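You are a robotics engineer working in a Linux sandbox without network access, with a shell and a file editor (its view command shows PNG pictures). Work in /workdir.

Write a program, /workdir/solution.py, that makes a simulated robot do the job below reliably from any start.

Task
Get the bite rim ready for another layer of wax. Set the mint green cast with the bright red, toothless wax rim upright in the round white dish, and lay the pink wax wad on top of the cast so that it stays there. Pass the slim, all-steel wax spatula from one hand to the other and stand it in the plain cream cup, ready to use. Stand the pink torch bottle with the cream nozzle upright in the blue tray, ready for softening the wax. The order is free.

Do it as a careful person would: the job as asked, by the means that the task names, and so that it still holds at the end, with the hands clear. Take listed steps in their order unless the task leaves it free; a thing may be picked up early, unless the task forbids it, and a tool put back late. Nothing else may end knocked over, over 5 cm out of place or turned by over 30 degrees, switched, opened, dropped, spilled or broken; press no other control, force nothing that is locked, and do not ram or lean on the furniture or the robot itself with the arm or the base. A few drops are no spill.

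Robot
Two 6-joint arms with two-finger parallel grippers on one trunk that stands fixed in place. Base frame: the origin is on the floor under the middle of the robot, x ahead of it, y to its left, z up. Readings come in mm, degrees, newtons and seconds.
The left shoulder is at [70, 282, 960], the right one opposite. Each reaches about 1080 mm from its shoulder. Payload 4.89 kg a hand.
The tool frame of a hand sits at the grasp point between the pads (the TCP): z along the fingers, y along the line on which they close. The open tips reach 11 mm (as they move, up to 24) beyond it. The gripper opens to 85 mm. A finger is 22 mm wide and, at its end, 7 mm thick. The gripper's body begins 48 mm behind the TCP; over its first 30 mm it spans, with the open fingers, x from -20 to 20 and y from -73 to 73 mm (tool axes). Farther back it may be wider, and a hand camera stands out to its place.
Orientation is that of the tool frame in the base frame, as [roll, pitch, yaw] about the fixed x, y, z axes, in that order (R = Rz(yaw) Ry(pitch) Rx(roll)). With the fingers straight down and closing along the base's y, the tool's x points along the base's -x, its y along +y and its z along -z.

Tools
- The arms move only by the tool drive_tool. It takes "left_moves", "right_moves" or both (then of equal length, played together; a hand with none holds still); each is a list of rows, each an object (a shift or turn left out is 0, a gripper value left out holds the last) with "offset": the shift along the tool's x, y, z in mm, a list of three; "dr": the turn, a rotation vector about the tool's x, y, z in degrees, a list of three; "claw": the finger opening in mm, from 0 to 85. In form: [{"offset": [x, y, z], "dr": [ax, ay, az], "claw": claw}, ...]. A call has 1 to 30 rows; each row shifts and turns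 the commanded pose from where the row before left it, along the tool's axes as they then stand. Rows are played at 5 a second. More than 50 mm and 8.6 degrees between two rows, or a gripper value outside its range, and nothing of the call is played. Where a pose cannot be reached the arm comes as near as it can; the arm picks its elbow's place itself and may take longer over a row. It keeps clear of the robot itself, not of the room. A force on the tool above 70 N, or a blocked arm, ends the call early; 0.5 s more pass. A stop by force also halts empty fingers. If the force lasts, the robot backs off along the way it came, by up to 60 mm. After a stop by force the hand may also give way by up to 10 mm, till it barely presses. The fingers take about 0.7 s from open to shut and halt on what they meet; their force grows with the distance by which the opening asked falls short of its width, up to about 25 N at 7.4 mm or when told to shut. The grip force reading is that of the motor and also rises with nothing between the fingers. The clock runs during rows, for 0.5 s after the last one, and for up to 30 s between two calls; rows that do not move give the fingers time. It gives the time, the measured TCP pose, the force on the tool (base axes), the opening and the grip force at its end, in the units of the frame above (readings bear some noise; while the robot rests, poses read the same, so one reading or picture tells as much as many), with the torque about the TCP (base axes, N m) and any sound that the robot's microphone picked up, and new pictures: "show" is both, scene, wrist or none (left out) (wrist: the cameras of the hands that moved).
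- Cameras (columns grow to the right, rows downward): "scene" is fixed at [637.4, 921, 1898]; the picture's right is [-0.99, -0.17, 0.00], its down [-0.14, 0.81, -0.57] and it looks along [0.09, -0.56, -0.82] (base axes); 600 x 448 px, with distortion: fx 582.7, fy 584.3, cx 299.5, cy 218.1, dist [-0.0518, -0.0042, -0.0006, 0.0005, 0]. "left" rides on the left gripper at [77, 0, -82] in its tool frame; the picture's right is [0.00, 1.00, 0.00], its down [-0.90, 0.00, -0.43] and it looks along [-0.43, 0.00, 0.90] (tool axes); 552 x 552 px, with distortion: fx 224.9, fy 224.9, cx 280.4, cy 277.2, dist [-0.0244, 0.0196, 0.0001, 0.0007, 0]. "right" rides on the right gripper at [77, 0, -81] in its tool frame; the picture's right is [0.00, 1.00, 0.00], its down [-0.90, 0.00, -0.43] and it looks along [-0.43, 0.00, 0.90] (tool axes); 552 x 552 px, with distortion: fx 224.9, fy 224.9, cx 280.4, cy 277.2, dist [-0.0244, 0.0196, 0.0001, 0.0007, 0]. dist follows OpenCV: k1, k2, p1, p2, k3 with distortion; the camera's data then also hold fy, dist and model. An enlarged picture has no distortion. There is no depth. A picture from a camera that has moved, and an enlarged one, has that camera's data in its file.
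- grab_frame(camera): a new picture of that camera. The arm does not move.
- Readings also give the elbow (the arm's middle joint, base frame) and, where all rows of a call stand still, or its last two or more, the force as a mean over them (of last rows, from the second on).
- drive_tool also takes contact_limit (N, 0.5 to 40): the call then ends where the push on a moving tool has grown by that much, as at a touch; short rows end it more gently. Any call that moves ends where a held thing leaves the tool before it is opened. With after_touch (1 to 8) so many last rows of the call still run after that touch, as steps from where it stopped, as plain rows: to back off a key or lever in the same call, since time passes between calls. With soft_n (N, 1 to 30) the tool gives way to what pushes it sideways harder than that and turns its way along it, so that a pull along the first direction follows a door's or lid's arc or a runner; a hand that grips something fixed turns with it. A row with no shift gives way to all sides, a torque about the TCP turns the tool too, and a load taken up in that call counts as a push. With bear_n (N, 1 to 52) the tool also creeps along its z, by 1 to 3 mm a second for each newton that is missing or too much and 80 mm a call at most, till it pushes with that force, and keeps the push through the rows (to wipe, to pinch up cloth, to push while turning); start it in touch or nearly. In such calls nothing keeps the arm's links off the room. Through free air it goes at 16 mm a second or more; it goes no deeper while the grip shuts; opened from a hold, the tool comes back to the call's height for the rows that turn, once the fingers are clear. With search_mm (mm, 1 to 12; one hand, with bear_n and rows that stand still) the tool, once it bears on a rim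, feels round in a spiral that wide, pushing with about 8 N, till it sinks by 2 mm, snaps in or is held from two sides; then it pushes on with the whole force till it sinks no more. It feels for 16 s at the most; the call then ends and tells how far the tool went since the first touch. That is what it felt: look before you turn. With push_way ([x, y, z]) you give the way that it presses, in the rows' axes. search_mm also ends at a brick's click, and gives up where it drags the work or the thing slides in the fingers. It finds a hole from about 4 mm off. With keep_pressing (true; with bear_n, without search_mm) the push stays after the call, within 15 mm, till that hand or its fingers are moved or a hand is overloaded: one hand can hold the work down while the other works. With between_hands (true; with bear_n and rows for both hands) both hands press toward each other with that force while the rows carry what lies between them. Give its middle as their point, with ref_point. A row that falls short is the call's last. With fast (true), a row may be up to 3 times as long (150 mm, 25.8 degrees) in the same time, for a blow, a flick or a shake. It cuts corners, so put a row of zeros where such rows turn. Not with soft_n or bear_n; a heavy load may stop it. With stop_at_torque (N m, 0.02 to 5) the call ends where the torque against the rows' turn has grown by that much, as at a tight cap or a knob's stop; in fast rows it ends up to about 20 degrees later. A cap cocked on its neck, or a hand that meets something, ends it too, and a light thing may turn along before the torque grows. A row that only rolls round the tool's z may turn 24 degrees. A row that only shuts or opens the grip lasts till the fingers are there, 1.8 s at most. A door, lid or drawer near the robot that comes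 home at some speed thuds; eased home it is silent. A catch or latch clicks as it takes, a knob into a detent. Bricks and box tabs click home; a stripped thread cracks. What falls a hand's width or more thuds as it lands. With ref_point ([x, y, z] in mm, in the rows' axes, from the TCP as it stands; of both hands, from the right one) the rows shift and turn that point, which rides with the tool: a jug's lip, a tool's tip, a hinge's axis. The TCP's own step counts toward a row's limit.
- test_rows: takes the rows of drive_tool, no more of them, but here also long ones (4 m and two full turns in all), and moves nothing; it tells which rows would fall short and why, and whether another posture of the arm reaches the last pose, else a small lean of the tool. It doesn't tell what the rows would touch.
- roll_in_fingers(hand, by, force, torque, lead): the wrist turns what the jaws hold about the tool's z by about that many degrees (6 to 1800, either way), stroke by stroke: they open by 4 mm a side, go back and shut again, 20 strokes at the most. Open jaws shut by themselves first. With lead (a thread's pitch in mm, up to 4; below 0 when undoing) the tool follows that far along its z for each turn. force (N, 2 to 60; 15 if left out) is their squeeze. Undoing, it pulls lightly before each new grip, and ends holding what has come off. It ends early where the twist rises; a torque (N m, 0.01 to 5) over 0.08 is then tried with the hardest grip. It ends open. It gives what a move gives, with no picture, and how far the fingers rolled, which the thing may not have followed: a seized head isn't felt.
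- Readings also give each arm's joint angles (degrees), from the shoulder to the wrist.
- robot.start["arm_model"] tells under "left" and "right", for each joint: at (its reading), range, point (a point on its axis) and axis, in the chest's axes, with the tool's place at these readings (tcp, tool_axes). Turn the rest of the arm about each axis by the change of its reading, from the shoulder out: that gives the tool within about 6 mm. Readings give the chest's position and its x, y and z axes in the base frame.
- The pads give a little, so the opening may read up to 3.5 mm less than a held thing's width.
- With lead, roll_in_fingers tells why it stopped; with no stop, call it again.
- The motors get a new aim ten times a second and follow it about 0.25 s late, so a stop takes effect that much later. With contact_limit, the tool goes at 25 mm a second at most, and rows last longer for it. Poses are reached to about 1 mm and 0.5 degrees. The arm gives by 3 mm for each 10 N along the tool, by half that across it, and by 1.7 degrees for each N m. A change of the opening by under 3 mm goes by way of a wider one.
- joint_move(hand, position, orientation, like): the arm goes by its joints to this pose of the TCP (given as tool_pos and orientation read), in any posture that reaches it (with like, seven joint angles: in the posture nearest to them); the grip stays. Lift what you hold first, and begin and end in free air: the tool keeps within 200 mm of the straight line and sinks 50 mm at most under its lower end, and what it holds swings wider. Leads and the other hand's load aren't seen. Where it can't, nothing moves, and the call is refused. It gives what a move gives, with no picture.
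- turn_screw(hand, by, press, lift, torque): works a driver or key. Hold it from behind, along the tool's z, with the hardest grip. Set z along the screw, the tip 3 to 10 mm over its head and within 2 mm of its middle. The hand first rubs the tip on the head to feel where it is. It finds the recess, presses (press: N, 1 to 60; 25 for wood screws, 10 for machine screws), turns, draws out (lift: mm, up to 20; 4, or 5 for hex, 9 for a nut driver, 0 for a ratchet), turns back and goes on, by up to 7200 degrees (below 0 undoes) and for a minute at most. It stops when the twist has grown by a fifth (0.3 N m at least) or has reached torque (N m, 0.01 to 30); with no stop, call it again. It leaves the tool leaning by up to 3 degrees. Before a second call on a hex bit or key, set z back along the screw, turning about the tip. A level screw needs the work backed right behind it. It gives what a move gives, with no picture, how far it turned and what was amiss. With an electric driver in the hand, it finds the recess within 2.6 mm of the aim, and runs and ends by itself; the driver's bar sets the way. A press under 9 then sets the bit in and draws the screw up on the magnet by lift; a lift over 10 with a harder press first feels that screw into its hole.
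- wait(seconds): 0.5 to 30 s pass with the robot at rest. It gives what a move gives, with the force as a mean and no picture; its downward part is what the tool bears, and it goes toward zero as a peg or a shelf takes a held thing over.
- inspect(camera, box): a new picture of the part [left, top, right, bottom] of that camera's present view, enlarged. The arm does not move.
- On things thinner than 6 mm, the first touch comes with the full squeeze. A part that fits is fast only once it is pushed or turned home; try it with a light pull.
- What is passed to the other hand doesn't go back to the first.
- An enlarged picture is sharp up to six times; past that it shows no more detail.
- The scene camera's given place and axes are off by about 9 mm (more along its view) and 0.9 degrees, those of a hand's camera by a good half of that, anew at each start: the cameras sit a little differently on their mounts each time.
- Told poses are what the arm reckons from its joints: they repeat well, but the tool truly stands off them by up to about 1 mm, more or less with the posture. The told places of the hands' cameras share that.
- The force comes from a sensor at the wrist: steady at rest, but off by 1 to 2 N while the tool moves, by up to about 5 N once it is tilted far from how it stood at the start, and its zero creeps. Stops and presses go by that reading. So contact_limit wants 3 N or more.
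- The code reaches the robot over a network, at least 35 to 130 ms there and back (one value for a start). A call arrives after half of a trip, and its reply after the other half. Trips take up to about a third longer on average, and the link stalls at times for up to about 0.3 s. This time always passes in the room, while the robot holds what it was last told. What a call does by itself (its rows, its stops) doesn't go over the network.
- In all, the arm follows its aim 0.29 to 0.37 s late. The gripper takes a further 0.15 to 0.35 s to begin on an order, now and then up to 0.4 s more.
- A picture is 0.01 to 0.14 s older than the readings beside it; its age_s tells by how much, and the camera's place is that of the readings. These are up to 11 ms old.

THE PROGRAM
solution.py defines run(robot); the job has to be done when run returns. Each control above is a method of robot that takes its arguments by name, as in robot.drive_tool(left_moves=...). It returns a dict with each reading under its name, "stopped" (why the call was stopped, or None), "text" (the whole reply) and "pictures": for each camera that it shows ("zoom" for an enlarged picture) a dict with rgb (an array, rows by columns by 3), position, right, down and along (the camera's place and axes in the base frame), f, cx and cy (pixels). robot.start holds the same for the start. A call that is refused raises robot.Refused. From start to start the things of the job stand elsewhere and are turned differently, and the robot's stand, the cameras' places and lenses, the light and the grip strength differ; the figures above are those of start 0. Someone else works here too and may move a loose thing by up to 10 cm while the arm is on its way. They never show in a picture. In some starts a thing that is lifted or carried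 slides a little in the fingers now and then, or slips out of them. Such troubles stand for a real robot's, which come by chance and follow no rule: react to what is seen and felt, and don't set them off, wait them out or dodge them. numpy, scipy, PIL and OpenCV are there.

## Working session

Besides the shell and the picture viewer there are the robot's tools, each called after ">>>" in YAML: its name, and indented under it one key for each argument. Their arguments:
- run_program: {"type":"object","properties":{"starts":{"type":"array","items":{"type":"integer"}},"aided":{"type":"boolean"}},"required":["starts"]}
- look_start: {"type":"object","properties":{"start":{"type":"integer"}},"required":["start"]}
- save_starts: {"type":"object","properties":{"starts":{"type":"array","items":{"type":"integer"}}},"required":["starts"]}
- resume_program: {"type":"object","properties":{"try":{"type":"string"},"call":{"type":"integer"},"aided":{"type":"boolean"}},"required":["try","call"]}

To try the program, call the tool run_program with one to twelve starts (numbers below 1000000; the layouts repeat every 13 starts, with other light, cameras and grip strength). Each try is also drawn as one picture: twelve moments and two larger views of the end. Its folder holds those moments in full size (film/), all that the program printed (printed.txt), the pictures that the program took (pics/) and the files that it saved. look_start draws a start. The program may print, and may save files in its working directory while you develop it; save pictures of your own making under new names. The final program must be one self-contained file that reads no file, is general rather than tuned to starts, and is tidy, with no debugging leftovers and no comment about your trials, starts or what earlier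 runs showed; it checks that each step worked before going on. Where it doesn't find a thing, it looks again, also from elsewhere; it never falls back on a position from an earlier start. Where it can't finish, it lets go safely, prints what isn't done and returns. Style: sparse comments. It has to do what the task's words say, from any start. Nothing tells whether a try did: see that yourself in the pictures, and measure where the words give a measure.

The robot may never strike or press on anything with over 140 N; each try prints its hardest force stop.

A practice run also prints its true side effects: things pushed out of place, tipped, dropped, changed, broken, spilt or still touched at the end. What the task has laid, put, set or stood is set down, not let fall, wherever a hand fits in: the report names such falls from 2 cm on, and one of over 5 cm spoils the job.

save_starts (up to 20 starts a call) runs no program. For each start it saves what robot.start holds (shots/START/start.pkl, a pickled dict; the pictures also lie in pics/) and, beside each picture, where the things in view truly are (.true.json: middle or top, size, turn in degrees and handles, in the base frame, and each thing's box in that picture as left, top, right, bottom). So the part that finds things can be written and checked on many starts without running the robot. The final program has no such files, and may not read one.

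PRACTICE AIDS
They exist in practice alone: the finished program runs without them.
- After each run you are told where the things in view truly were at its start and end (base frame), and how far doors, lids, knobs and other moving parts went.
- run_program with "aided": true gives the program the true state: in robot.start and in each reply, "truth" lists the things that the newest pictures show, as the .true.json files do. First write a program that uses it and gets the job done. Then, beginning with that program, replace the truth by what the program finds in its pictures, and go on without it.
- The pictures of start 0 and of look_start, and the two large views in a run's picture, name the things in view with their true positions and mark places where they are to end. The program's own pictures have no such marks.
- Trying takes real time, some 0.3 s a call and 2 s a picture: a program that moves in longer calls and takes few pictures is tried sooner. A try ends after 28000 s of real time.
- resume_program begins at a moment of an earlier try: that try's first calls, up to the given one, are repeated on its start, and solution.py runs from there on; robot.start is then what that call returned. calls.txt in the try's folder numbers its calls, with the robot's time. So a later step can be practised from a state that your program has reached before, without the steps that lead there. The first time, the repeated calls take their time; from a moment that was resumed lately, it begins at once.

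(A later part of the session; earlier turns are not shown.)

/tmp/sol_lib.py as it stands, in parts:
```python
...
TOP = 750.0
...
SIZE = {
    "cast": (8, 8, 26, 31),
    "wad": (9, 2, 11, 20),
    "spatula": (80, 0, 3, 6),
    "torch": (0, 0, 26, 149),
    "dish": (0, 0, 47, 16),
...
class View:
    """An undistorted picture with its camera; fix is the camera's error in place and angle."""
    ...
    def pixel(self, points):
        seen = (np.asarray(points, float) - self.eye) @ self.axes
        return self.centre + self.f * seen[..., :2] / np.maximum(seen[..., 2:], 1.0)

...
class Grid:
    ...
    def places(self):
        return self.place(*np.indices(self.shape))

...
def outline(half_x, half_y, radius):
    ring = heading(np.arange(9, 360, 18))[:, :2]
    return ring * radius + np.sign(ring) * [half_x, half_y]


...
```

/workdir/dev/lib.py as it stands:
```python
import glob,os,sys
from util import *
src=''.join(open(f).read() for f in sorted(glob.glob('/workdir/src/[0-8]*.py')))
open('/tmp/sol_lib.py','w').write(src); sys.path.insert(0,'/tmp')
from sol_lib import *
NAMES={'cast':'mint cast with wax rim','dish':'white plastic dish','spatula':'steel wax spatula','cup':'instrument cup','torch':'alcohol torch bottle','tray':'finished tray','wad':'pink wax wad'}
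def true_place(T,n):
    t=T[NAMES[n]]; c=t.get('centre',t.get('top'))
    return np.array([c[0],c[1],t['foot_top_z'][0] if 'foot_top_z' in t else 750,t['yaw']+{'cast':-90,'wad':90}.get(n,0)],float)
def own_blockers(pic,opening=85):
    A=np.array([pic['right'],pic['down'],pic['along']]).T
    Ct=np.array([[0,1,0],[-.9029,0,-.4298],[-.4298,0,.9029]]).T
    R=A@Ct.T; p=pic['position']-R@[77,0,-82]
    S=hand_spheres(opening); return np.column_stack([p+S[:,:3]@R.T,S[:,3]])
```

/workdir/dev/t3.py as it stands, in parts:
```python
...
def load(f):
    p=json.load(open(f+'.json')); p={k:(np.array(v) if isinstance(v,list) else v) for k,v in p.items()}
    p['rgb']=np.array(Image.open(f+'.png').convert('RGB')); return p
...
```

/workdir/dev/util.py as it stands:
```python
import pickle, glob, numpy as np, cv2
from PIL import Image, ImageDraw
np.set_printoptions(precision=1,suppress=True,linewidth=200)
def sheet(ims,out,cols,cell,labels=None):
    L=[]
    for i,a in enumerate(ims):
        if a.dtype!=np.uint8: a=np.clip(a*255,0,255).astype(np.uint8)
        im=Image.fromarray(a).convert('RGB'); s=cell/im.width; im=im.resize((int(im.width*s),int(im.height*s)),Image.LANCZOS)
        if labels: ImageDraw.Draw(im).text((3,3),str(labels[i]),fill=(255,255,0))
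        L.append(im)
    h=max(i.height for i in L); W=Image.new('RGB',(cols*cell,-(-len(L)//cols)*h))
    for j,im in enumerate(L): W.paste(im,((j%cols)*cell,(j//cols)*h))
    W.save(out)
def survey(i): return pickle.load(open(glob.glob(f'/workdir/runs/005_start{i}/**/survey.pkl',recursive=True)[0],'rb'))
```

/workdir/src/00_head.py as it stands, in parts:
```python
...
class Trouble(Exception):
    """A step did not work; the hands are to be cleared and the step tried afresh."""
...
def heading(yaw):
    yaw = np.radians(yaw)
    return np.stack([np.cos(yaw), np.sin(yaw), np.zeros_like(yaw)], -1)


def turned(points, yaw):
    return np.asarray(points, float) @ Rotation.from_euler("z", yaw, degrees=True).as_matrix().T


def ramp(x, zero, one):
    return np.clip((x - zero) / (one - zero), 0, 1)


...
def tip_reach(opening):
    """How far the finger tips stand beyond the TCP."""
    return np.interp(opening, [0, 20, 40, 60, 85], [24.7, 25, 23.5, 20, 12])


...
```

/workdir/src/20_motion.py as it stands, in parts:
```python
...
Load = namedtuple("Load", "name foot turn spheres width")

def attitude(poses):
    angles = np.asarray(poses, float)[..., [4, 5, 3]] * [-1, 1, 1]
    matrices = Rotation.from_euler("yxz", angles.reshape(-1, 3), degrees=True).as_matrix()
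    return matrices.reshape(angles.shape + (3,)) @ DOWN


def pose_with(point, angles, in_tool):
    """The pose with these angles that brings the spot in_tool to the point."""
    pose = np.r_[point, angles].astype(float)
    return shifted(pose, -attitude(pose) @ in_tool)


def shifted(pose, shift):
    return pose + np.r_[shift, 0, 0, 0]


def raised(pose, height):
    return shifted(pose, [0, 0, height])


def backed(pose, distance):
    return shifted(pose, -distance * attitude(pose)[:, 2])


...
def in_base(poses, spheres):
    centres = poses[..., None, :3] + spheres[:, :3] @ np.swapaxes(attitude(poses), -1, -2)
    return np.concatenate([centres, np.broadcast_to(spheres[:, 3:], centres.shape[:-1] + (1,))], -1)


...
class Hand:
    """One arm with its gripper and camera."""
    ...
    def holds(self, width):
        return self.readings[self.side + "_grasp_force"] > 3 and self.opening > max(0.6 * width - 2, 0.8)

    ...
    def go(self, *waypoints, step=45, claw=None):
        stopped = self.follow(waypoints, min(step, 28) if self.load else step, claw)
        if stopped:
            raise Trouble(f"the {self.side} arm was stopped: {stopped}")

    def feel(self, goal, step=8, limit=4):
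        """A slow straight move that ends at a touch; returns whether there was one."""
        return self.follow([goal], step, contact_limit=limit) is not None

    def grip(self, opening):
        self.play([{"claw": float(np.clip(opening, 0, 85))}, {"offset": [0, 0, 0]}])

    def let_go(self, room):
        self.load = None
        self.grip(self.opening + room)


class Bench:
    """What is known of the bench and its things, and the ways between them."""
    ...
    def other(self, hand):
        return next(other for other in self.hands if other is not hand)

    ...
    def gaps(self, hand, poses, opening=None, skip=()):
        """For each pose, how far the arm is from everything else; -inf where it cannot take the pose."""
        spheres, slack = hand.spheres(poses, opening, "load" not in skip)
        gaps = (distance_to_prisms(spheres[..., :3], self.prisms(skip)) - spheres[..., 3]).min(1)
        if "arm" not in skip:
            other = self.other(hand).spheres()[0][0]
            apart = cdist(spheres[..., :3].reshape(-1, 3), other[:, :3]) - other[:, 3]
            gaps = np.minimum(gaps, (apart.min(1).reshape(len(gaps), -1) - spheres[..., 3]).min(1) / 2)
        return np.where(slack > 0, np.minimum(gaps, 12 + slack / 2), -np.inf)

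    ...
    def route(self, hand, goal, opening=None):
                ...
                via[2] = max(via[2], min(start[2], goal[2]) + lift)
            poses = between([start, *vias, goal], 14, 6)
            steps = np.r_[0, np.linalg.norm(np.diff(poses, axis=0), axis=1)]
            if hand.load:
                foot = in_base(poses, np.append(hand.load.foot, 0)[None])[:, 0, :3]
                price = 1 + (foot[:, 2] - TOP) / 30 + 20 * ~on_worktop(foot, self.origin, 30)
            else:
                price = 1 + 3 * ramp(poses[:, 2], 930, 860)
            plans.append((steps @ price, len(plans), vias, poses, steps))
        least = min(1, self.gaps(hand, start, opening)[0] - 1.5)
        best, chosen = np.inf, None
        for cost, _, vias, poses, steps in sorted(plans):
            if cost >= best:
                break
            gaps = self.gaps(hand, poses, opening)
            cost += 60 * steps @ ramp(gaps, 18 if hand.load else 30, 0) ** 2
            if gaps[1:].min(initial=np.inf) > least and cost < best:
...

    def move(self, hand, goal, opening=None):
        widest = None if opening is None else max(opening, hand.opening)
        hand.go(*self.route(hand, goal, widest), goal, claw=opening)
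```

```bash
cd /workdir; python3 - <<'E'
s=open('src/20_motion.py').read()
a=s.index("            plans.append((steps @ price"); b=s.index("    def move(self, hand, goal")
s=s[:a]+'''            plans.append((steps @ price, (vias, poses, steps)))
        least = min(1, self.gaps(hand, start, opening)[0] - 1.5)

        def risk(plan):
            gaps = self.gaps(hand, plan[1], opening)
            return 60 * plan[2] @ ramp(gaps, 18 if hand.load else 30, 0) ** 2 if (gaps[1:] > least).all() else np.inf

        plan, _ = cheapest(plans, risk)
        if plan is None:
            raise Trouble(f"no free way for the {hand.side} hand")
        return plan[0]

'''+s[b:]
s=s.replace('''def attitude(poses):''','''def cheapest(options, surcharge):
    """Of the (price, option) pairs, the option that costs least with its surcharge, and that cost."""
    chosen, least = None, np.inf
    for price, option in sorted(options, key=lambda pair: pair[0]):
        if price >= least:
            break
        cost = price + surcharge(option)
        if cost < least:
            chosen, least = option, cost
    return chosen, least


def attitude(poses):''',1)
s+='''
    def park(self, hand):
        rest = np.array([520, 430 * hand.sign, 1060, -45 * hand.sign, 25, 0], float)
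        if not hand.load and np.abs(hand.pose - rest).max() > 10:
            self.move(hand, rest, 85)
'''
open('src/20_motion.py','w').write(s)
E
cat > src/30_looking.py <<'E'


# ---------------------------------------------------------------- finding

class Eyes:
    """Finds the bench and its things with the two hand cameras."""

    def __init__(self, robot, bench):
        self.robot, self.bench = robot, bench

    def view(self, hand, centre=None, radius=0, height=0, load_hides=True):
        """A new picture, whole or enlarged about a spot; None if that spot is out of sight."""
        camera = hand.camera()
        size = np.array(camera.picture["rgb"].shape[1::-1])
        low, high = np.zeros(2), size
        if centre is not None:
            pixels = camera.pixel(centre[:3] + list(itertools.product((-radius, radius), (-radius, radius), (0, height))))
            middle = camera.pixel(centre[:3] + [0, 0, height / 2])
            if (middle < 10).any() or (middle > size - 10).any():
                return None
            half = np.clip(np.abs(pixels - middle).max(), 46, size.min() / 2)
            low = np.clip(middle - half, 0, size - 2 * half)
            high = low + 2 * half
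        reply = self.robot.inspect(camera=hand.side, box=[int(edge) for edge in (*low, *high)])
        blockers = np.vstack([each.spheres(loaded=load_hides)[0][0] for each in self.bench.hands])
        return View(reply["pictures"]["zoom"], hand.fix, blockers)

    def find_bench(self):
        for x, y, tilt in ((610, 200, 20), (570, 280, 10), (610, 130, 30)):
            views = []
            for hand in self.bench.hands:
                pose = np.array([x, y * hand.sign + 40, 1070, 0, tilt, 0], float)
                hand.go(pose, claw=85)
            views = [self.view(hand) for hand in self.bench.hands]
            self.bench.origin, score = find_bench(views)
            if score > 0.1:
                return views
        raise Trouble("the bench is not in sight")

    def calibrate(self, hand):
        """Measures how the camera sits on the hand, from three views of the mat."""
        mat = np.r_[self.bench.origin + [70, -20], TOP]
        self.bench.park(self.bench.other(hand))
        views = []
        for aside, yaw in ((-50, 0), (90, 0), (20, -60)):
            yaw *= hand.sign
            pose = np.r_[mat + [0, aside * hand.sign, 195] - 135 * heading(yaw), yaw, 18, 0]
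            while self.bench.gaps(hand, pose)[0] < 22 and pose[0] > 450:
                pose[:2] += [-8, 3 * hand.sign]
            self.bench.move(hand, pose)
            views.append(self.view(hand, mat - [20, 0, 0], 115))
        hand.fix, agreeing = calibrate(views, mat)
        return agreeing, views
E
cat > src/40_job.py <<'E'


# ---------------------------------------------------------------- the job

HOVER = 90
ROD = 165
HOMES = {"torch": "tray", "cast": "dish", "wad": "cast", "spatula": "cup"}
# Where a thing's foot comes to rest, from the foot of what takes it and in that one's axes.
SEAT = {"tray": (0, 0, 4), "dish": (0, 0, 7), "cast": (-3, -3, 17), "cup": (0, 0, 7)}
PEEK = {"tray": 10, "dish": 30, "cast": 50, "cup": 0}
Grasp = namedtuple("Grasp", "hand pose opening load")


def rod_load(foot, way):
    centres = foot + np.outer(np.linspace(3, ROD - 3, 14), way)
    return Load("spatula", np.array(foot, float), 0, np.column_stack([centres, np.full(14, 3.0)]), 4)


def solid_load(name, place, pose, width):
    half_x, half_y, radius, height = SIZE[name]
    ball = min(15, height / 2)
    ring = outline(half_x, half_y, radius - ball)[::2]
    centres = [(x, y, z) for z in np.linspace(ball, height - ball, int(np.ceil(height / 32))) for x, y in ring]
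    axes, foot = attitude(pose), place[:3] - pose[:3]
    spheres = np.column_stack([(turned(centres, place[3]) + foot) @ axes, np.full(len(centres), ball)])
    return Load(name, foot @ axes, place[3] - pose[3], spheres, width)


def yaws_like(yaw, period):
    return np.arange(yaw % period - 360, 230, period)


def grasps(hand, name, place):
    """The ways to take a thing, each with a price."""
    def grasp(yaw, tilt, height, depth, width, opening):
        point = place[:3] + [0, 0, height + 9 * abs(np.sin(np.radians(tilt)))]
        pose = pose_with(point, [yaw, tilt, 0], [0, 0, tip_reach(width) - depth])
        return Grasp(hand, pose, opening, solid_load(name, place, pose, width))

    if name == "torch":
        return [(0.2 * abs(yaw + 30 * hand.sign), grasp(yaw, 50, 61, 16, 50, 85)) for yaw in range(-100, 101, 10)]
    if name == "cast":
        return [(0.3 * abs(yaw) + abs(tilt), grasp(yaw, tilt, 17, 9, width, 85))
                for turn, width in ((0, 62), (90, 58)) for yaw in yaws_like(place[3] + turn, 180)
                for tilt in (0, 10, 20, 30)]
    if name == "wad":
        return [(0.2 * abs(yaw) + 3 * abs(tilt), grasp(yaw, tilt, 11, 5, 25, 50))
                for yaw in yaws_like(place[3], 180) for tilt in (0, 10, 20, -10)]
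    # The right hand leaves the left one the longer end; the left one leaves it for the cup.
    foot = 105 if hand.side == "left" else 65
    in_tool = np.array([0, 0, tip_reach(5) - 2.5])
    return [(0.2 * abs(yaw + 60 * hand.sign) + 6 * abs(lean) + 6 * tilt,
             Grasp(hand, pose_with(place[:3] + [0, 0, 3] + (foot - ROD / 2) * heading(yaw), [yaw, tilt, lean], in_tool), 20,
                   rod_load(in_tool + [foot, 0, 0], [-1, 0, 0])))
            for yaw in yaws_like(place[3], 180) for lean in (0, 3, -3, 6, -6, 9, -9) for tilt in (0, 4)]


class Job:
    def __init__(self, robot):
        readings = dict(robot.start)
        self.left, self.right = Hand(robot, readings, "left"), Hand(robot, readings, "right")
        self.bench = Bench((self.left, self.right))
        self.eyes = Eyes(robot, self.bench)
        self.places = self.bench.places
        self.passed = False

    def set_down_way(self, hand, load, angles):
        """The poses for setting the load down on its home (look, above, down), and their cost."""
        home = HOMES[load.name]
        place = self.places[home]
        seat = place[:3] + turned(SEAT[home], place[3])
        lift = SIZE[home][3] - SEAT[home][2] + 20
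        yaws = yaws_like(place[3] - load.turn, 180) if home == "cast" else np.arange(-180, 181, 10)
        ways = []
        for yaw in yaws:
            down = pose_with(seat, [yaw, *angles[1:]], load.foot)
            if home == "cup":
                down = shifted(down, 5 * np.sign(45 - angles[1]) * heading(yaw))
            above = raised(down, lift)
            ways.append((0.3 * abs(yaw - angles[0]), [shifted(above, PEEK[home] * heading(yaw)), above, down]))
        skip = ("arm", "load", "table", load.name) + {"dish": ("dish",), "cast": ("cast", "dish")}.get(home, ())
        return cheapest(ways, lambda way: self.bench.risk(hand, [*way, backed(way[2], HOVER)], load.width + 10, skip))

    def choose_grasp(self, hands, name):
        def surcharge(grasp):
            risk = self.bench.risk(grasp.hand, [backed(grasp.pose, HOVER), grasp.pose, raised(grasp.pose, 25)],
                                   grasp.opening, ("arm", "table", name))
            if name == "spatula" or risk == np.inf:
                return risk
            return risk + self.set_down_way(grasp.hand, grasp.load, grasp.pose[3:])[1]

        middle = (self.places[name][1] + self.places[HOMES[name]][1]) / 2
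        options = [(price + 0.2 * (np.abs(grasp.pose - hand.pose)[3] if len(hands) == 1 else -hand.sign * middle), grasp)
                   for hand in hands for price, grasp in grasps(hand, name, self.places[name])]
        grasp, _ = cheapest(options, surcharge)
        if grasp is None:
            raise Trouble(f"no hand can take the {name} where it is")
        return grasp

    def pick(self, name, hands):
        grasp = self.choose_grasp(hands, name)
        hand = grasp.hand
        self.bench.park(self.bench.other(hand))
        for _ in range(4):
            self.bench.move(hand, backed(grasp.pose, HOVER), grasp.opening)
            self.eyes.locate(name, hand)
            planned, grasp = grasp, self.choose_grasp([hand], name)
            if np.abs(grasp.pose - planned.pose).max() < 15:
                break
        else:
            raise Trouble(f"the {name} is never where it was last seen")
        hand.go(backed(grasp.pose, HOVER - 15), backed(grasp.pose, 50))
        if hand.feel(backed(grasp.pose, 5 if name == "spatula" else 0)):
            raise Trouble(f"the fingers met something on their way to the {name}")
        self.eyes.note("at grasp", hand, name)
        if name == "spatula":
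            if not hand.feel(raised(grasp.pose, -4), step=1.5, limit=3):
                raise Trouble("there is no worktop under the spatula")
            hand.go(raised(hand.pose, 0.6))
        hand.grip(0)
        if not hand.holds(grasp.load.width):
            raise Trouble(f"the fingers missed the {name}")
        hand.load = grasp.load
        hand.go(raised(hand.pose, 20), step=8)
        self.eyes.note("lifted", hand, name)
        return hand

    def put(self, hand, angles):
        name, home = hand.load.name, HOMES[hand.load.name]
        way = None
        for _ in range(5):
            planned, (way, _) = way, self.set_down_way(hand, hand.load, angles)
            if way is None:
                raise Trouble(f"the {hand.side} hand cannot bring the {name} to the {home}")
            if planned is not None and np.abs(way[0] - planned[0]).max() < 15:
                break
            self.bench.move(hand, way[0])
            self.eyes.note("carried", hand, name)
            self.eyes.locate(home, hand)
            angles = way[0][3:]
        else:
            raise Trouble(f"the {home} is never where it was last seen")
        _, above, down = way
        hand.go(above)
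        touched = hand.feel(raised(down, 10)) or hand.feel(raised(down, -8), step=2, limit=3)
        print(name, "touch", touched, (hand.pose - down).round(1))
        self.eyes.note("down", hand, home)
        if name == "wad":
            hand.go(raised(hand.pose, 1))
        place = np.r_[in_base(hand.pose, np.append(hand.load.foot, 0)[None])[0, :2], self.places[home][2] + SEAT[home][2],
                      hand.pose[3] + hand.load.turn]
        hand.let_go({"torch": 30, "spatula": 25}.get(name, 10))
        self.places[name] = place
        hand.go(backed(hand.pose, 35), step=10)
        hand.go(backed(hand.pose, HOVER - 35), claw=85)
        self.eyes.note("released", hand, name)

    def pass_spatula(self):
        giver, taker, slope = self.right, self.left, 40
        way = np.array([0, np.cos(np.radians(slope)), np.sin(np.radians(slope))])
        stick_out = ROD - 33
        options = []
        for x, y, z in itertools.product(range(-200, 1, 40), range(-200, 201, 40), (22, 50, 80)):
            foot = np.r_[self.bench.origin + [x, y], TOP + z]
            poses = (pose_with(foot, [90, slope, 0], giver.load.foot),
                     pose_with(foot, [0, 0, slope - 90], [0, 0, stick_out]))
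            options.append((0.15 * np.linalg.norm((poses[0] - giver.pose)[:2]) + 0.5 * abs(x + 100) + 2 * z, poses))
        poses, _ = cheapest(options, lambda poses: (
            self.bench.risk(giver, [poses[0], backed(poses[0], 60)], None, ("arm",))
            + self.bench.risk(taker, [backed(poses[1], HOVER), poses[1]], 40, ("arm",))))
        if poses is None:
            raise Trouble("there is no room to pass the spatula")
        self.bench.move(giver, poses[0])
        self.bench.move(taker, backed(poses[1], HOVER), 40)
        self.eyes.note("offered", taker, "spatula")
        self.eyes.note("offered", giver, "spatula")
        if taker.feel(poses[1]):
            raise Trouble("the left hand met something on its way to the spatula")
        self.eyes.note("around", taker, "spatula")
        taker.grip(0)
        if not taker.holds(giver.load.width):
            raise Trouble("the left hand missed the spatula")
        giver.let_go(25)
        self.passed = True
        taker.load = rod_load([0, 0, stick_out], [0, 0, -1])
        giver.go(backed(giver.pose, 60), step=15)
        self.eyes.note("passed", taker, "spatula")
        self.bench.park(giver)

    def do(self, name):
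        if name != "spatula":
            hand = self.pick(name, self.bench.hands)
            self.put(hand, hand.pose[3:].round())
        else:
            self.pick(name, [self.right])
            self.pass_spatula()
            self.put(self.left, [0, 15, 0])
E
cat > src/90_dev.py <<'E'


# ================= development only
import pickle, time
np.set_printoptions(precision=1, suppress=True, linewidth=200)
NAMES={'cast':'mint cast with wax rim','dish':'white plastic dish','spatula':'steel wax spatula','cup':'instrument cup','torch':'alcohol torch bottle','tray':'finished tray','wad':'pink wax wad'}
def true_place(T,n):
    t=T[NAMES[n]]; c=t.get('centre',t.get('top'))
    return np.array([c[0],c[1],t['foot_top_z'][0] if 'foot_top_z' in t else 750,t['yaw']+{'cast':-90,'wad':90}.get(n,0)],float)
class Spy:
    def __init__(s,robot):
        s.r=robot; s.start=robot.start; s.Refused=robot.Refused; s.T={}; s.n=0; s.t=0; s.log=[]; s.take(robot.start); s.tag=''
    def take(s,o):
        for t in o.get('truth') or []:
            old=s.T.get(t['name']); s.T[t['name']]=t
            if old is not None:
                a,b=(np.array(x.get('centre',x.get('top'))) for x in (old,t))
                if np.abs(a-b).max()>3: print('      truth',t['name'],a,'->',b,t.get('yaw'))
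    def __getattr__(s,k):
        f=getattr(s.r,k)
        def g(**kw):
            o=f(**kw); s.n+=1; s.t=o.get('time_s',s.t)
            if k=='drive_tool':
                for h in('left','right'):
                    if h+'_moves' in kw:
                        print(f"  #{s.n} t{s.t} {h} n{len(kw[h+'_moves'])}",np.array(o[h+'_tool_pos']),np.array(o[h+'_orientation']),'F',np.array(o[h+'_wrist_force']),'open',o[h+'_opening'],o[h+'_grasp_force'],(o['stopped'] or '')[:110])
                extra=[l for l in o['text'].split('\n') if l and not l.startswith(('time_s','left_','right_','chest','left joints','right joints','stopped in','truth'))]
                if extra: print('   TEXT',str(extra)[:400])
            s.take(o)
            return o
        return g
_view=Eyes.view
def view(self,hand,*a,**k):
    v=_view(self,hand,*a,**k)
    if v is not None:
        r=self.robot; p=dict(v.picture); p['rgb']=cv2.imencode('.png',p['rgb'])[1]
        r.log.append(dict(tag=r.tag,n=r.n,side=hand.side,picture=p,fix=hand.fix.copy(),blockers=v.blockers,truth=dict(r.T),pose=hand.pose,opening=hand.opening,places={k:x.copy() for k,x in self.bench.places.items()},origin=self.bench.origin,load=tuple(hand.load) if hand.load else None))
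    return v
Eyes.view=view
def shot(self,tag,hand,name,**k):
    self.robot.tag=tag+':'+name
    p=self.bench.places[name]; hx,hy,r,h=SIZE[name]
    for hh in self.bench.hands:
        if hh.load and hh.load.name==name:
            c=in_base(hh.pose,hh.load.spheres)[:,:3]; p=c.mean(0)-[0,0,h/2]
    return self.view(hand,p,np.hypot(hx,hy)+r+15,h,**k)
def note(self,tag,hand,name):
    shot(self,tag,hand,name,load_hides=tag=='down')
    if tag in('lifted','carried','released','passed'): self.robot.grab_frame(camera='scene')
    print(' NOTE',tag,name,{k:v for k,v in self.robot.T[NAMES[name]].items() if k not in('name','box','size','handles')},'tcp',hand.pose)
Eyes.note=note
def locate(self,name,hand):
    shot(self,'own',hand,name); shot(self,'other',self.bench.other(hand),name)
    self.robot.grab_frame(camera='scene')
    p=true_place(self.robot.T,name); p[2]=max(p[2],750) if name in('cast','wad') else 750
    if name=='spatula': p[2]=751
    print(' LOCATE',name,p); self.bench.places[name]=p
Eyes.locate=locate
def run(robot):
    spy=Spy(robot); job=Job(spy)
    try:
        spy.tag='survey'; job.eyes.find_bench()
        print('bench',job.bench.origin,true_place(spy.T,'torch')[:2]+[80,230])
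        for hand in (job.right,job.left):
            spy.tag='cal'; t=time.time(); n,_=job.eyes.calibrate(hand); print('CAL',hand.side,np.round(hand.fix,2).tolist(),n,round(time.time()-t,1))
        spy.grab_frame(camera='scene')
        for n in NAMES:
            job.places[n]=true_place(spy.T,n); job.places[n][2]=751 if n in('cast','spatula') else 750
        for n in ('torch','cast','wad','spatula'):
            print('=====',n)
            try: job.do(n)
            except Trouble as e:
                print('TROUBLE',e); spy.grab_frame(camera='scene')
                for h in job.bench.hands:
                    spy.tag='trouble'; job.eyes.view(h)
                for h in job.bench.hands:
                    if h.pose[2]<950:
                        h.let_go(20); h.go(backed(h.pose,60))
        for h in job.bench.hands: job.bench.park(h)
        for h in job.bench.hands:
            for n in HOMES: shot(job.eyes,'end',h,n)
    finally:
        pickle.dump(spy.log,open('log.pkl','wb'))
E
cat > build.sh <<'E'
#!/bin/bash
cd /workdir
if [ "$1" = final ]; then cat src/[0-8]*.py > solution.py; else cat src/[0-8]*.py src/${1:-90_dev}.py > solution.py; fi
python3 -m py_compile solution.py && wc -l solution.py
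E
chmod +x build.sh; ./build.sh
cd dev; cat > t7.py <<'E'
from lib import *
import time
S=pickle.load(open('/workdir/shots/0/start.pkl','rb'))
class R: start=S
for i in range(12):
    d=survey(i); job=Job(R); job.bench.origin=d['off'][:2]+[850,50]
    for n in NAMES: job.places[n]=true_place(d['truth'],n); job.places[n][2]=750
    out=[]
    for n in ('torch','cast','wad','spatula'):
        t=time.time()
        try:
            g=job.choose_grasp(job.bench.hands if n!='spatula' else [job.right],n)
            w,c=job.set_down_way(g.hand,g.load,g.pose[3:]) if n!='spatula' else job.set_down_way(job.left,rod_load([0,0,132],[0,0,-1]),[0,15,0])
            out.append(f"{n} {g.hand.side[0]} {g.pose[3:].round()} -> {w[2][3]:.0f} c{c:.0f} {time.time()-t:.1f}s")
            h=HOMES[n]; job.places[n]=np.r_[job.places[h][:2],job.places[h][2]+SEAT[h][2],w[2][3]+g.load.turn]
        except Trouble as e: out.append(str(e))
    print(i,' | '.join(out))
E
python3 t7.py
```

```text
1025 solution.py
0 torch l [-30.  50.   0.] -> -30 c0 0.0s | cast l [1. 0. 0.] -> 0 c0 0.0s | wad r [-5.  0.  0.] -> 0 c2 0.0s | spatula r [82.  0. -9.] -> 0 c46 0.1s
1 torch l [-30.  50.   0.] -> -30 c0 0.0s | cast l [-19.   0.   0.] -> -20 c0 0.0s | wad r [-30.   0.   0.] -> -110 c24 0.0s | spatula r [95.  0.  0.] -> 0 c46 0.1s
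2 torch l [-30.  50.   0.] -> -30 c0 0.0s | cast l [-23.   0.   0.] -> -20 c1 0.0s | wad l [42.  0.  0.] -> 70 c8 0.0s | spatula r [105.   0.   0.] -> 0 c46 0.1s
3 torch l [-40.  50.   0.] -> -40 c0 0.0s | cast l [20. 10.  0.] -> 20 c0 0.0s | wad l [23.  0.  0.] -> 110 c26 0.0s | spatula r [101.   0.   0.] -> 0 c46 0.1s
4 torch r [30. 50.  0.] -> 30 c0 0.0s | cast r [78. 30.  0.] -> 80 c1 0.1s | wad r [-30.   0.   0.] -> -100 c21 0.0s | spatula r [63.  0.  0.] -> 0 c46 0.1s
5 torch l [-30.  50.   0.] -> -30 c0 0.0s | cast l [-17.   0.   0.] -> -20 c1 0.0s | wad l [-69.   0.   0.] -> -20 c15 0.0s | spatula r [92.  0. -3.] -> 0 c46 0.1s
6 torch l [-50.  50.   0.] -> -50 c0 0.1s | cast l [2. 0. 0.] -> 0 c1 0.0s | wad r [24.  0.  0.] -> 0 c7 0.0s | spatula r [84.  0.  0.] -> 0 c46 0.1s
7 torch r [30. 50.  0.] -> 30 c0 0.0s | cast r [-16.  20.   0.] -> -20 c1 0.0s | wad r [-76.   0.   0.] -> -20 c17 0.0s | spatula r [94.  0.  0.] -> 0 c46 0.1s
8 torch l [-30.  50.   0.] -> -30 c0 0.0s | cast l [13. 10.  0.] -> 10 c1 0.0s | wad l [-86.   0.   0.] -> -80 c2 0.0s | spatula r [106.   0.  -6.] -> 0 c46 0.1s
9 torch r [30. 50.  0.] -> 30 c0 0.0s | cast l [21. 10.  0.] -> 20 c0 0.0s | wad r [15.  0.  0.] -> -70 c26 0.0s | spatula r [87.  0.  0.] -> 0 c46 0.1s
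10 torch l [-30.  50.   0.] -> -30 c0 0.0s | cast l [-15.  20.   0.] -> -20 c2 0.0s | wad r [31.  0.  0.] -> 70 c12 0.0s | spatula r [65.  0. -9.] -> 0 c46 0.1s
11 torch r [30. 50.  0.] -> 30 c0 0.0s | cast l [-20.   0.   0.] -> -20 c0 0.0s | wad r [69.  0.  0.] -> -20 c27 0.0s | spatula r [94.  0.  0.] -> 0 c46 0.1s
```

```bash
cd /workdir; sed -i 's/np.minimum(gaps, 12 + slack \/ 2)/np.minimum(gaps, 16 + slack \/ 2)/' src/20_motion.py; sed -i 's/6 \* abs(lean) + 6 \* tilt/10 * abs(lean) + 8 * tilt/' src/40_job.py; sed -i 's/self.bench.gaps(hand, pose)\[0\] < 22/self.bench.gaps(hand, pose)[0] < 25/' src/30_looking.py; ./build.sh
```

```text
1025 solution.py
```

>>> run_program:
  starts: [0]
  aided: true

```text
start 0: the program ran to its end; ended at 121 s after 109 calls; force stops 0; side effects: none; picture: runs/006_start0/film.png
truly, at the start (base frame, mm): mint cast with wax rim middle [892.0, 110.0, 766.0], turned 91.0 degrees; white plastic dish middle [738.0, -51.0, 758.0], turned 146.0 degrees; steel wax spatula middle [934.0, -54.0, 754.0], turned -98.0 degrees; instrument cup middle [932.0, 310.0, 798.0], turned -179.0 degrees; alcohol torch bottle middle [770.0, -180.0, 807.0], turned -90.0 degrees; finished tray top [778.0, 438.0, 754.0], turned -95.0 degrees; pink wax wad middle [626.0, -101.0, 760.0], turned -95.0 degrees; torch head middle [770.0, -181.0, 828.0], turned -90.0 degrees
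truly, at the end (base frame, mm): mint cast with wax rim middle [738.0, -51.0, 769.0], turned 90.0 degrees; white plastic dish middle [738.0, -51.0, 758.0], turned 146.0 degrees; steel wax spatula middle [930.0, -54.0, 754.0], turned -98.0 degrees; instrument cup middle [932.0, 310.0, 798.0], turned -179.0 degrees; alcohol torch bottle middle [779.0, 438.0, 811.0], turned -90.0 degrees; finished tray top [778.0, 438.0, 754.0], turned -95.0 degrees; pink wax wad middle [625.0, -2.0, 760.0], turned -91.0 degrees; torch head middle [779.0, 437.0, 832.0], turned -90.0 degrees; blue job tray middle [778.0, 438.0, 765.0], turned -95.0 degrees
truly, parts that move: tooth case lid turns from 0 (shut) to 150 (open) degrees: -0 at the start, -0 to -0 on the way, -0 at the end; tooth case lid turns from 0 (shut) to 150 (open) degrees: -0 at the start, -0 to -0 on the way, -0 at the end; tooth case lid turns from 0 (shut) to 150 (open) degrees: -0 at the start, -0 to -0 on the way, -0 at the end; tooth case lid turns from 0 (shut) to 150 (open) degrees: -0 at the start, -0 to -0 on the way, -0 at the end; tooth case lid turns from 0 (shut) to 150 (open) degrees: -0 at the start, -0 to -0 on the way, -0 at the end; tooth case lid turns from 0 (shut) to 150 (open) degrees: -0 at the start, -0 to -0 on the way, -0 at the end; tooth case lid turns from 0 (shut) to 150 (open) degrees: -0 at the start, -0 to -0 on the way, -0 at the end
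.0
      truth grinding bur [1024.   65.  782.] -> [1019.   73.  781.] 179.0
 LOCATE spatula [934. -54. 751. -98.]
  #90 t105.8 right n3 [921.4 -70.2 825.1] [-170.9   -0.2  -98. ] F [-0.7 -0.2  0.7] open 20.0 0.1 
      truth grinding bur [1019.   73.  781.] -> [1011.   69.  789.] -70.0
      truth grinding bur [1011.   69.  789.] -> [1015.   67.  786.] 149.0
      truth grinding bur [1015.   67.  786.] -> [1024.   65.  782.] 172.0
  #91 t108.5 right n7 [926.5 -70.  781.5] [-171.1    0.3  -98. ] F [-0.4  0.2  0.5] open 20.0 0.0 
      truth grinding bur [1024.   65.  782.] -> [1011.   69.  789.] -70.0
      truth grinding bur [1011.   69.  789.] -> [1015.   67.  786.] 149.0
      truth grinding bur [1015.   67.  786.] -> [1024.   65.  782.] 172.0
      truth grinding bur [1024.   65.  782.] -> [1035.   75.  786.] -75.0
 NOTE at grasp spatula {'centre': [934.0, -54.0, 754.0], 'yaw': -98.0, 'tilt': 0, 'foot_top_z': [751.0, 757.0]} tcp [926.5 -70.  781.5  82.    0.3  -8.9]
  #93 t110.3 right n8 [927.6 -70.6 778.1] [-171.    -0.2  -98. ] F [-0.2  0.3  1.3] open 20.0 0.0 stopped in row 6 (right hand): the force on the tool changed by as much as was asked; the commanded pose now l
  #94 t111.4 right n2 [927.6 -70.7 778.1] [-170.9   -0.2  -98. ] F [-0.5  0.   1.2] open 20.0 0.0 
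  #95 t113.1 right n2 [928.1 -70.7 782. ] [-170.8   -0.1  -98. ] F [-0.2 -0.4  1.1] open 0.0 20.5 stopped in row 2 (right hand): the held thing left the tool; the commanded pose is now the measured one
TROUBLE the fingers missed the spatula
      truth tooth case [1085.   36.  757.] -> [1104.  -46.  757.] -75.0
      truth grinding bur [1035.   75.  786.] -> [1010.   69.  789.] -70.0
      truth grinding bur [1010.   69.  789.] -> [1015.   67.  786.] 149.0
  #99 t114.9 right n2 [928.2 -70.7 781.6] [-170.8   -0.1  -98. ] F [-0.3 -0.2  0.2] open 20.0 0.0 
      truth steel wax spatula [934. -54. 754.] -> [930. -54. 754.] -98.0
      truth grinding bur [1015.   67.  786.] -> [1010.   69.  789.] -70.0
      truth grinding bur [1010.   69.  789.] -> [1015.   67.  786.] 149.0
  #100 t116.2 right n3 [918.9 -68.9 840.8] [-170.7   -0.1  -98. ] F [-0.3 -0.1  0.7] open 20.0 0.1 
      truth grinding bur [1015.   67.  786.] -> [1010.   69.  789.] -70.0
      truth grinding bur [1010.   69.  789.] -> [1015.   67.  786.] 149.0
      truth grinding bur [1015.   67.  786.] -> [1016.   80.  785.] -26.0
  #101 t119.9 right n15 [ 520.2 -430.  1059.8] [ 179.9   25.  -135.2] F [-0.9  0.2 -0.7] open 85.3 0.0
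```

```bash
cd /workdir; sed -i "s/            if old is not None:/            if old is not None and t['name'] in NAMES.values():/" src/90_dev.py; grep -v "truth grinding\|truth tooth\|truth [a-z ]*bur" runs/006_start0/printed.txt | cut -c1-210 | head -130
```

```text
  #1 t1.5 left n4 [ 609.9  239.5 1069.9] [ 179.9   19.8 -179.9] F [-0.4 -0.2  0. ] open 85.3 0.0 
  #2 t3.0 right n4 [ 609.5 -159.9 1070. ] [-179.9   20.   179.9] F [-0.9 -0.3  0.4] open 85.3 0.1 
bench [858.  48.] [850.  50.]
  #5 t5.8 left n8 [ 520.6  430.7 1060.2] [179.9  25.2 135.1] F [ 0.2 -0.2 -0.4] open 85.3 0.1 
  #6 t8.5 right n9 [792.7  78.6 945.2] [-179.9   17.9 -179.6] F [-0.2 -0.7  0.8] open 85.3 0.0 
  #8 t10.4 right n5 [792.6 -61.4 945.4] [179.5  18.  179.7] F [-0.7  0.4  0.8] open 85.3 0.1 
  #10 t13.0 right n9 [ 860.5 -109.4  944.9] [-179.8   17.6 -120. ] F [ 0.   0.2 -0.1] open 85.3 0.0 
CAL right [2.74, -4.85, 10.8, 0.22, 0.31, -0.72] 174 14.6
  #12 t16.7 right n12 [ 519.2 -429.4 1057.2] [ 179.9   25.4 -135. ] F [-0.5  0.1 -0.4] open 85.3 0.0 
  #13 t21.1 left n14 [790.9 -22.6 944.5] [-180.    18.2  179.8] F [-0.6 -0.5 -0.1] open 85.3 0.1 
  #15 t23.8 left n5 [792.6 117.2 944.7] [-179.9   17.7  179.8] F [-0.1 -0.1 -0.3] open 85.3 0.0 
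  #17 t26.4 left n9 [860.3 165.5 945.4] [-179.9   17.8  120.2] F [-0.5  0.8 -0.6] open 85.3 0.0 
CAL left [0.19, -1.65, 6.89, -0.38, -0.01, -0.11] 222 19.0
===== torch
  #20 t30.8 left n13 [ 707.2 -143.7  878.7] [-179.8   50.3  150.2] F [ 0.2 -0.2  0. ] open 85.3 0.0 
 LOCATE torch [ 770. -180.  750.  -90.]
  #24 t32.3 left n3 [ 732.8 -158.5  853.8] [179.6  49.9 149.7] F [ 0.3  0.3 -0.8] open 85.3 0.0 
  #25 t35.2 left n8 [ 766.6 -177.2  821.6] [179.6  49.9 149.7] F [ 0.1  0.8 -0.6] open 85.3 0.1 
 NOTE at grasp torch {'centre': [770.0, -180.0, 807.0], 'yaw': -90.0, 'tilt': 0, 'foot_top_z': [750.0, 864.0]} tcp [ 766.6 -177.2  821.6  -30.    49.9    0.3]
  #27 t37.6 left n2 [ 766.5 -177.4  821.8] [179.6  50.  149.7] F [-0.2  0.2 -0.8] open 50.4 24.4 
  #28 t39.1 left n4 [ 766.7 -177.4  841.3] [179.6  49.9 149.7] F [-0.4  0.  -2.1] open 50.4 25.2 
      truth alcohol torch bottle [ 771. -179.  807.] -> [ 771. -180.  826.] -89.0
      truth torch head [ 771. -180.  828.] -> [ 771. -181.  848.] -89.0
 NOTE lifted torch {'centre': [771.0, -180.0, 826.0], 'yaw': -89.0, 'tilt': 0, 'foot_top_z': [769.0, 884.0]} tcp [ 766.7 -177.4  841.3  -30.    49.9    0.3]
  #31 t45.3 left n25 [783.4 435.3 868.2] [-179.9   49.9  150.1] F [ 0.2 -0.1 -2.3] open 50.4 24.6 
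      truth alcohol torch bottle [ 771. -180.  826.] -> [787. 433. 853.] -90.0
      truth torch head [ 771. -181.  848.] -> [787. 432. 874.] -90.0
      truth bagged cast [1101.  224.  796.] -> [1093.  215.  765.] -70.0
      truth bagged cast [1093.  215.  765.] -> [1101.  224.  796.] 60.0
      truth bagged cast [1101.  224.  796.] -> [1093.  215.  765.] -70.0
      truth bagged cast [1093.  215.  765.] -> [1101.  224.  796.] 60.0
      truth bagged cast [1101.  224.  796.] -> [1093.  215.  765.] -70.0
 NOTE carried torch {'centre': [787.0, 433.0, 853.0], 'yaw': -90.0, 'tilt': 0, 'foot_top_z': [796.0, 910.0]} tcp [783.4 435.3 868.2 -30.   49.9  -0.1]
      truth bagged cast [1093.  215.  765.] -> [1101.  224.  796.] 60.0
      truth bagged cast [1101.  224.  796.] -> [1093.  215.  765.] -70.0
      truth bagged cast [1093.  215.  765.] -> [1101.  224.  796.] 60.0
      truth bagged cast [1101.  224.  796.] -> [1093.  215.  765.] -70.0
      truth bagged cast [1093.  215.  765.] -> [1101.  224.  796.] 60.0
      truth bagged cast [1101.  224.  796.] -> [1093.  215.  765.] -70.0
 LOCATE tray [778. 438. 750. -95.]
  #37 t46.9 left n2 [773.7 440.7 872.1] [-179.4   50.3  150.6] F [ 0.2 -0.2 -2.4] open 50.4 24.5 
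      truth alcohol torch bottle [787. 433. 853.] -> [777. 438. 857.] -89.0
      truth torch head [787. 432. 874.] -> [777. 438. 878.] -89.0
      truth bagged cast [1093.  215.  765.] -> [1101.  224.  796.] 60.0
      truth bagged cast [1101.  224.  796.] -> [1093.  215.  765.] -70.0
  #38 t49.2 left n6 [774.2 439.8 835.1] [180.   49.9 150.1] F [ 0.6  0.4 -1.7] open 50.4 25.0 
      truth alcohol torch bottle [777. 438. 857.] -> [778. 438. 820.] -89.0
      truth torch head [777. 438. 878.] -> [778. 437. 841.] -89.0
      truth bagged cast [1093.  215.  765.] -> [1101.  224.  796.] 60.0
      truth bagged cast [1101.  224.  796.] -> [1093.  215.  765.] -70.0
  #39 t51.3 left n10 [774.7 439.9 826. ] [-180.   50.  150.] F [ 0.3 -0.3 -0.1] open 50.4 24.5 stopped in row 7 (left hand): the force on the tool changed by as much as was asked; the commanded pose now li
      truth alcohol torch bottle [778. 438. 820.] -> [779. 438. 811.] -89.0
      truth torch head [778. 437. 841.] -> [779. 437. 832.] -89.0
      truth bagged cast [1093.  215.  765.] -> [1101.  224.  796.] 60.0
      truth bagged cast [1101.  224.  796.] -> [1093.  215.  765.] -70.0
torch touch True [ 0.5 -0.3  0.4 -0.   0.   0. ]
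      truth bagged cast [1093.  215.  765.] -> [1101.  224.  796.] 60.0
      truth bagged cast [1101.  224.  796.] -> [1093.  215.  765.] -70.0
 NOTE down tray {'top': [778.0, 438.0, 754.0], 'yaw': -95.0} tcp [774.7 439.9 826.  -30.   50.    0. ]
  #41 t53.1 left n2 [774.8 440.  826. ] [179.9  50.  149.5] F [-0.2 -0.1  0. ] open 80.9 0.1 
      truth bagged cast [1093.  215.  765.] -> [1101.  224.  796.] 60.0
      truth bagged cast [1101.  224.  796.] -> [1093.  215.  765.] -70.0
  #42 t54.8 left n5 [751.  453.6 848.6] [179.7  50.1 149.5] F [ 0.7 -0.3 -0.5] open 80.9 0.0 
      truth bagged cast [1093.  215.  765.] -> [1101.  224.  796.] 60.0
      truth bagged cast [1101.  224.  796.] -> [1093.  215.  765.] -70.0
  #43 t56.1 left n3 [715.1 474.3 883.8] [179.7  50.1 149.4] F [ 0.2 -0.6 -0.8] open 85.3 0.2 
 NOTE released torch {'centre': [779.0, 438.0, 811.0], 'yaw': -90.0, 'tilt': 0, 'foot_top_z': [754.0, 868.0]} tcp [715.1 474.3 883.8 -30.4  50.1   0.2]
===== cast
  #46 t60.8 left n18 [891.7 111.3 867.8] [-179.8   -0.2 -178.8] F [ 0.  -0.1 -0.5] open 85.3 0.1 
 LOCATE cast [892. 110. 751.   1.]
  #50 t62.4 left n3 [892.3 109.6 828.4] [ 179.7    0.2 -179.2] F [-0.6  0.4 -0.2] open 85.3 0.0 
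  #51 t65.3 left n8 [892.3 109.8 779. ] [-179.8   -0.2 -178.8] F [-0.3  0.   0.1] open 85.3 0.1 
 NOTE at grasp cast {'centre': [892.0, 110.0, 766.0], 'yaw': 91.0, 'tilt': 0, 'foot_top_z': [751.0, 782.0]} tcp [892.3 109.8 779.    1.2  -0.2  -0.2]
  #53 t67.7 left n2 [892.3 109.7 779.1] [-179.9   -0.2 -178.8] F [ 0.  -0.2 -0.1] open 62.9 24.5 
  #54 t69.2 left n4 [892.1 109.8 798.6] [-179.9   -0.2 -178.8] F [ 0.5 -0.2 -1.6] open 62.9 24.6 
      truth mint cast with wax rim [892. 110. 766.] -> [892. 110. 786.] 91.0
 NOTE lifted cast {'centre': [892.0, 110.0, 786.0], 'yaw': 91.0, 'tilt': 0, 'foot_top_z': [771.0, 802.0]} tcp [892.1 109.8 798.6   1.2  -0.2  -0.1]
  #57 t72.4 left n11 [767.3 -50.7 813.1] [180.    0.1 179.9] F [ 0.1  0.4 -1. ] open 62.9 24.7 
      truth mint cast with wax rim [892. 110. 786.] -> [767. -51. 801.] 90.0
 NOTE carried cast {'centre': [767.0, -51.0, 801.0], 'yaw': 90.0, 'tilt': 0, 'foot_top_z': [785.0, 816.0]} tcp [767.3 -50.7 813.1  -0.1   0.1   0. ]
 LOCATE dish [738. -51. 750. 146.]
  #63 t74.1 left n3 [738.7 -51.3 813.4] [180.    0.1 179.9] F [ 0.2 -0.1 -0.8] open 62.9 24.6 
      truth mint cast with wax rim [767. -51. 801.] -> [739. -51. 801.] 90.0
  #64 t75.8 left n4 [737.9 -51.3 794.8] [180.    0.1 179.9] F [-0.6 -0.2 -0.6] open 62.9 24.4 
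      truth mint cast with wax rim [739. -51. 801.] -> [738. -51. 782.] 90.0
  #65 t78.3 left n11 [737.9 -51.2 782. ] [180.    0.  179.9] F [ 0.1 -0.7  0.1] open 62.9 24.6 stopped in row 10 (left hand): the force on the tool changed by as much as was asked; the commanded pose now l
      truth mint cast with wax rim [738. -51. 782.] -> [738. -51. 770.] 90.0
cast touch True [-0.1 -0.2 -2.4 -0.1 -0.   0. ]
 NOTE down dish {'centre': [738.0, -51.0, 758.0], 'yaw': 146.0, 'tilt': 0, 'foot_top_z': [750.0, 766.0]} tcp [737.9 -51.2 782.   -0.1  -0.    0. ]
  #67 t79.9 left n2 [737.6 -50.7 782.1] [ 180.     0.  -179.6] F [-0.5 -0.5  0.1] open 72.8 0.2 
  #68 t81.6 left n5 [737.7 -50.8 817.5] [ 180.     0.  -179.6] F [-0.4 -0.1 -0.8] open 72.8 0.1 
  #69 t82.9 left n3 [737.9 -51.  872.5] [ 180.     0.  -179.6] F [ 0.   0.1 -0.2] open 84.8 0.0 
 NOTE released cast {'centre': [738.0, -51.0, 769.0], 'yaw': 90.0, 'tilt': 0, 'foot_top_z': [754.0, 785.0]} tcp [737.9 -51.  872.5   0.4   0.    0. ]
===== wad
  #72 t87.0 left n16 [ 522.   430.5 1061.1] [-179.9   25.   135. ] F [ 0.6 -0.9 -0.1] open 84.8 0.0 
  #73 t90.3 right n13 [ 625.4 -101.1  871. ] [179.9   0.  175.3] F [-0.2  0.3  0.5] open 49.9 0.0 
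 LOCATE wad [ 626. -101.  750.   -5.]
  #77 t91.9 right n3 [ 625.8 -101.1  830.3] [179.9   0.  174.8] F [0.  0.  0.6] open 49.9 0.0 
      truth pink wax wad [ 626. -101.  760.] -> [625. -24. 760.] -92.0
  #78 t94.7 right n8 [ 625.9 -101.1  780.8] [-179.6    0.1  174.8] F [-0.1  0.1  0. ] open 50.4 0.0 
      truth pink wax wad [625. -24. 760.] -> [625.  -2. 760.] -91.0
 NOTE at grasp wad {'centre': [625.0, -2.0, 760.0], 'yaw': -91.0, 'tilt': 0, 'foot_top_z': [750.0, 770.0]} tcp [ 625.9 -101.1  780.8   -5.2    0.1   -0.4]
  #80 t96.7 right n2 [ 625.9 -101.   780.8] [-179.6    0.1  174.8] F [-0.3  0.1 -0.1] open 0.0 20.1 
TROUBLE the fingers missed the wad
  #84 t98.5 right n2 [ 625.9 -101.   780.8] [-179.6    0.1  174.8] F [-0.4  0.1 -0.1] open 20.0 0.0 
  #85 t99.8 right n3 [ 625.4 -101.1  840.3] [-179.6    0.1  174.8] F [ 0.   0.1 -0.4] open 20.0 0.1 
===== spatula
  #86 t104.2 right n18 [913.8 -68.1 864.3] [-171.1    0.3  -98. ] F [-0.3  0.1  0.3] open 20.0 0.0 
 LOCATE spatula [934. -54. 751. -98.]
  #90 t105.8 right n3 [921.4 -70.2 825.1] [-170.9   -0.2  -98. ] F [-0.7 -0.2  0.7] open 20.0 0.1 
  #91 t108.5 right n7 [926.5 -70.  781.5] [-171.1    0.3  -98. ] F [-0.4  0.2  0.5] open 20.0 0.0 
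 NOTE at grasp spatula {'centre': [934.0, -54.0, 754.0], 'yaw': -98.0, 'tilt': 0, 'foot_top_z': [751.0, 757.0]} tcp [926.5 -70.  781.5  82.    0.3  -8.9]
  #93 t110.3 right n8 [927.6 -70.6 778.1] [-171.    -0.2  -98. ] F [-0.2  0.3  1.3] open 20.0 0.0 stopped in row 6 (right hand): the force on the tool changed by as much as was asked; the commanded pose now l
  #94 t111.4 right n2 [927.6 -70.7 778.1] [-170.9   -0.2  -98. ] F [-0.5  0.   1.2] open 20.0 0.0 
  #95 t113.1 right n2 [928.1 -70.7 782. ] [-170.8   -0.1  -98. ] F [-0.2 -0.4  1.1] open 0.0 20.5 stopped in row 2 (right hand): the held thing left the tool; the commanded pose is now the measured one
TROUBLE the fingers missed the spatula
  #99 t114.9 right n2 [928.2 -70.7 781.6] [-170.8   -0.1  -98. ] F [-0.3 -0.2  0.2] open 20.0 0.0 
      truth steel wax spatula [934. -54. 754.] -> [930. -54. 754.] -98.0
  #100 t116.2 right n3 [918.9 -68.9 840.8] [-170.7   -0.1  -98. ] F [-0.3 -0.1  0.7] open 20.0 0.1 
  #101 t119.9 right n15 [ 520.2 -430.  1059.8] [ 179.9   25.  -135.2] F [-0.9  0.2 -0.7] open 85.3 0.0 
```

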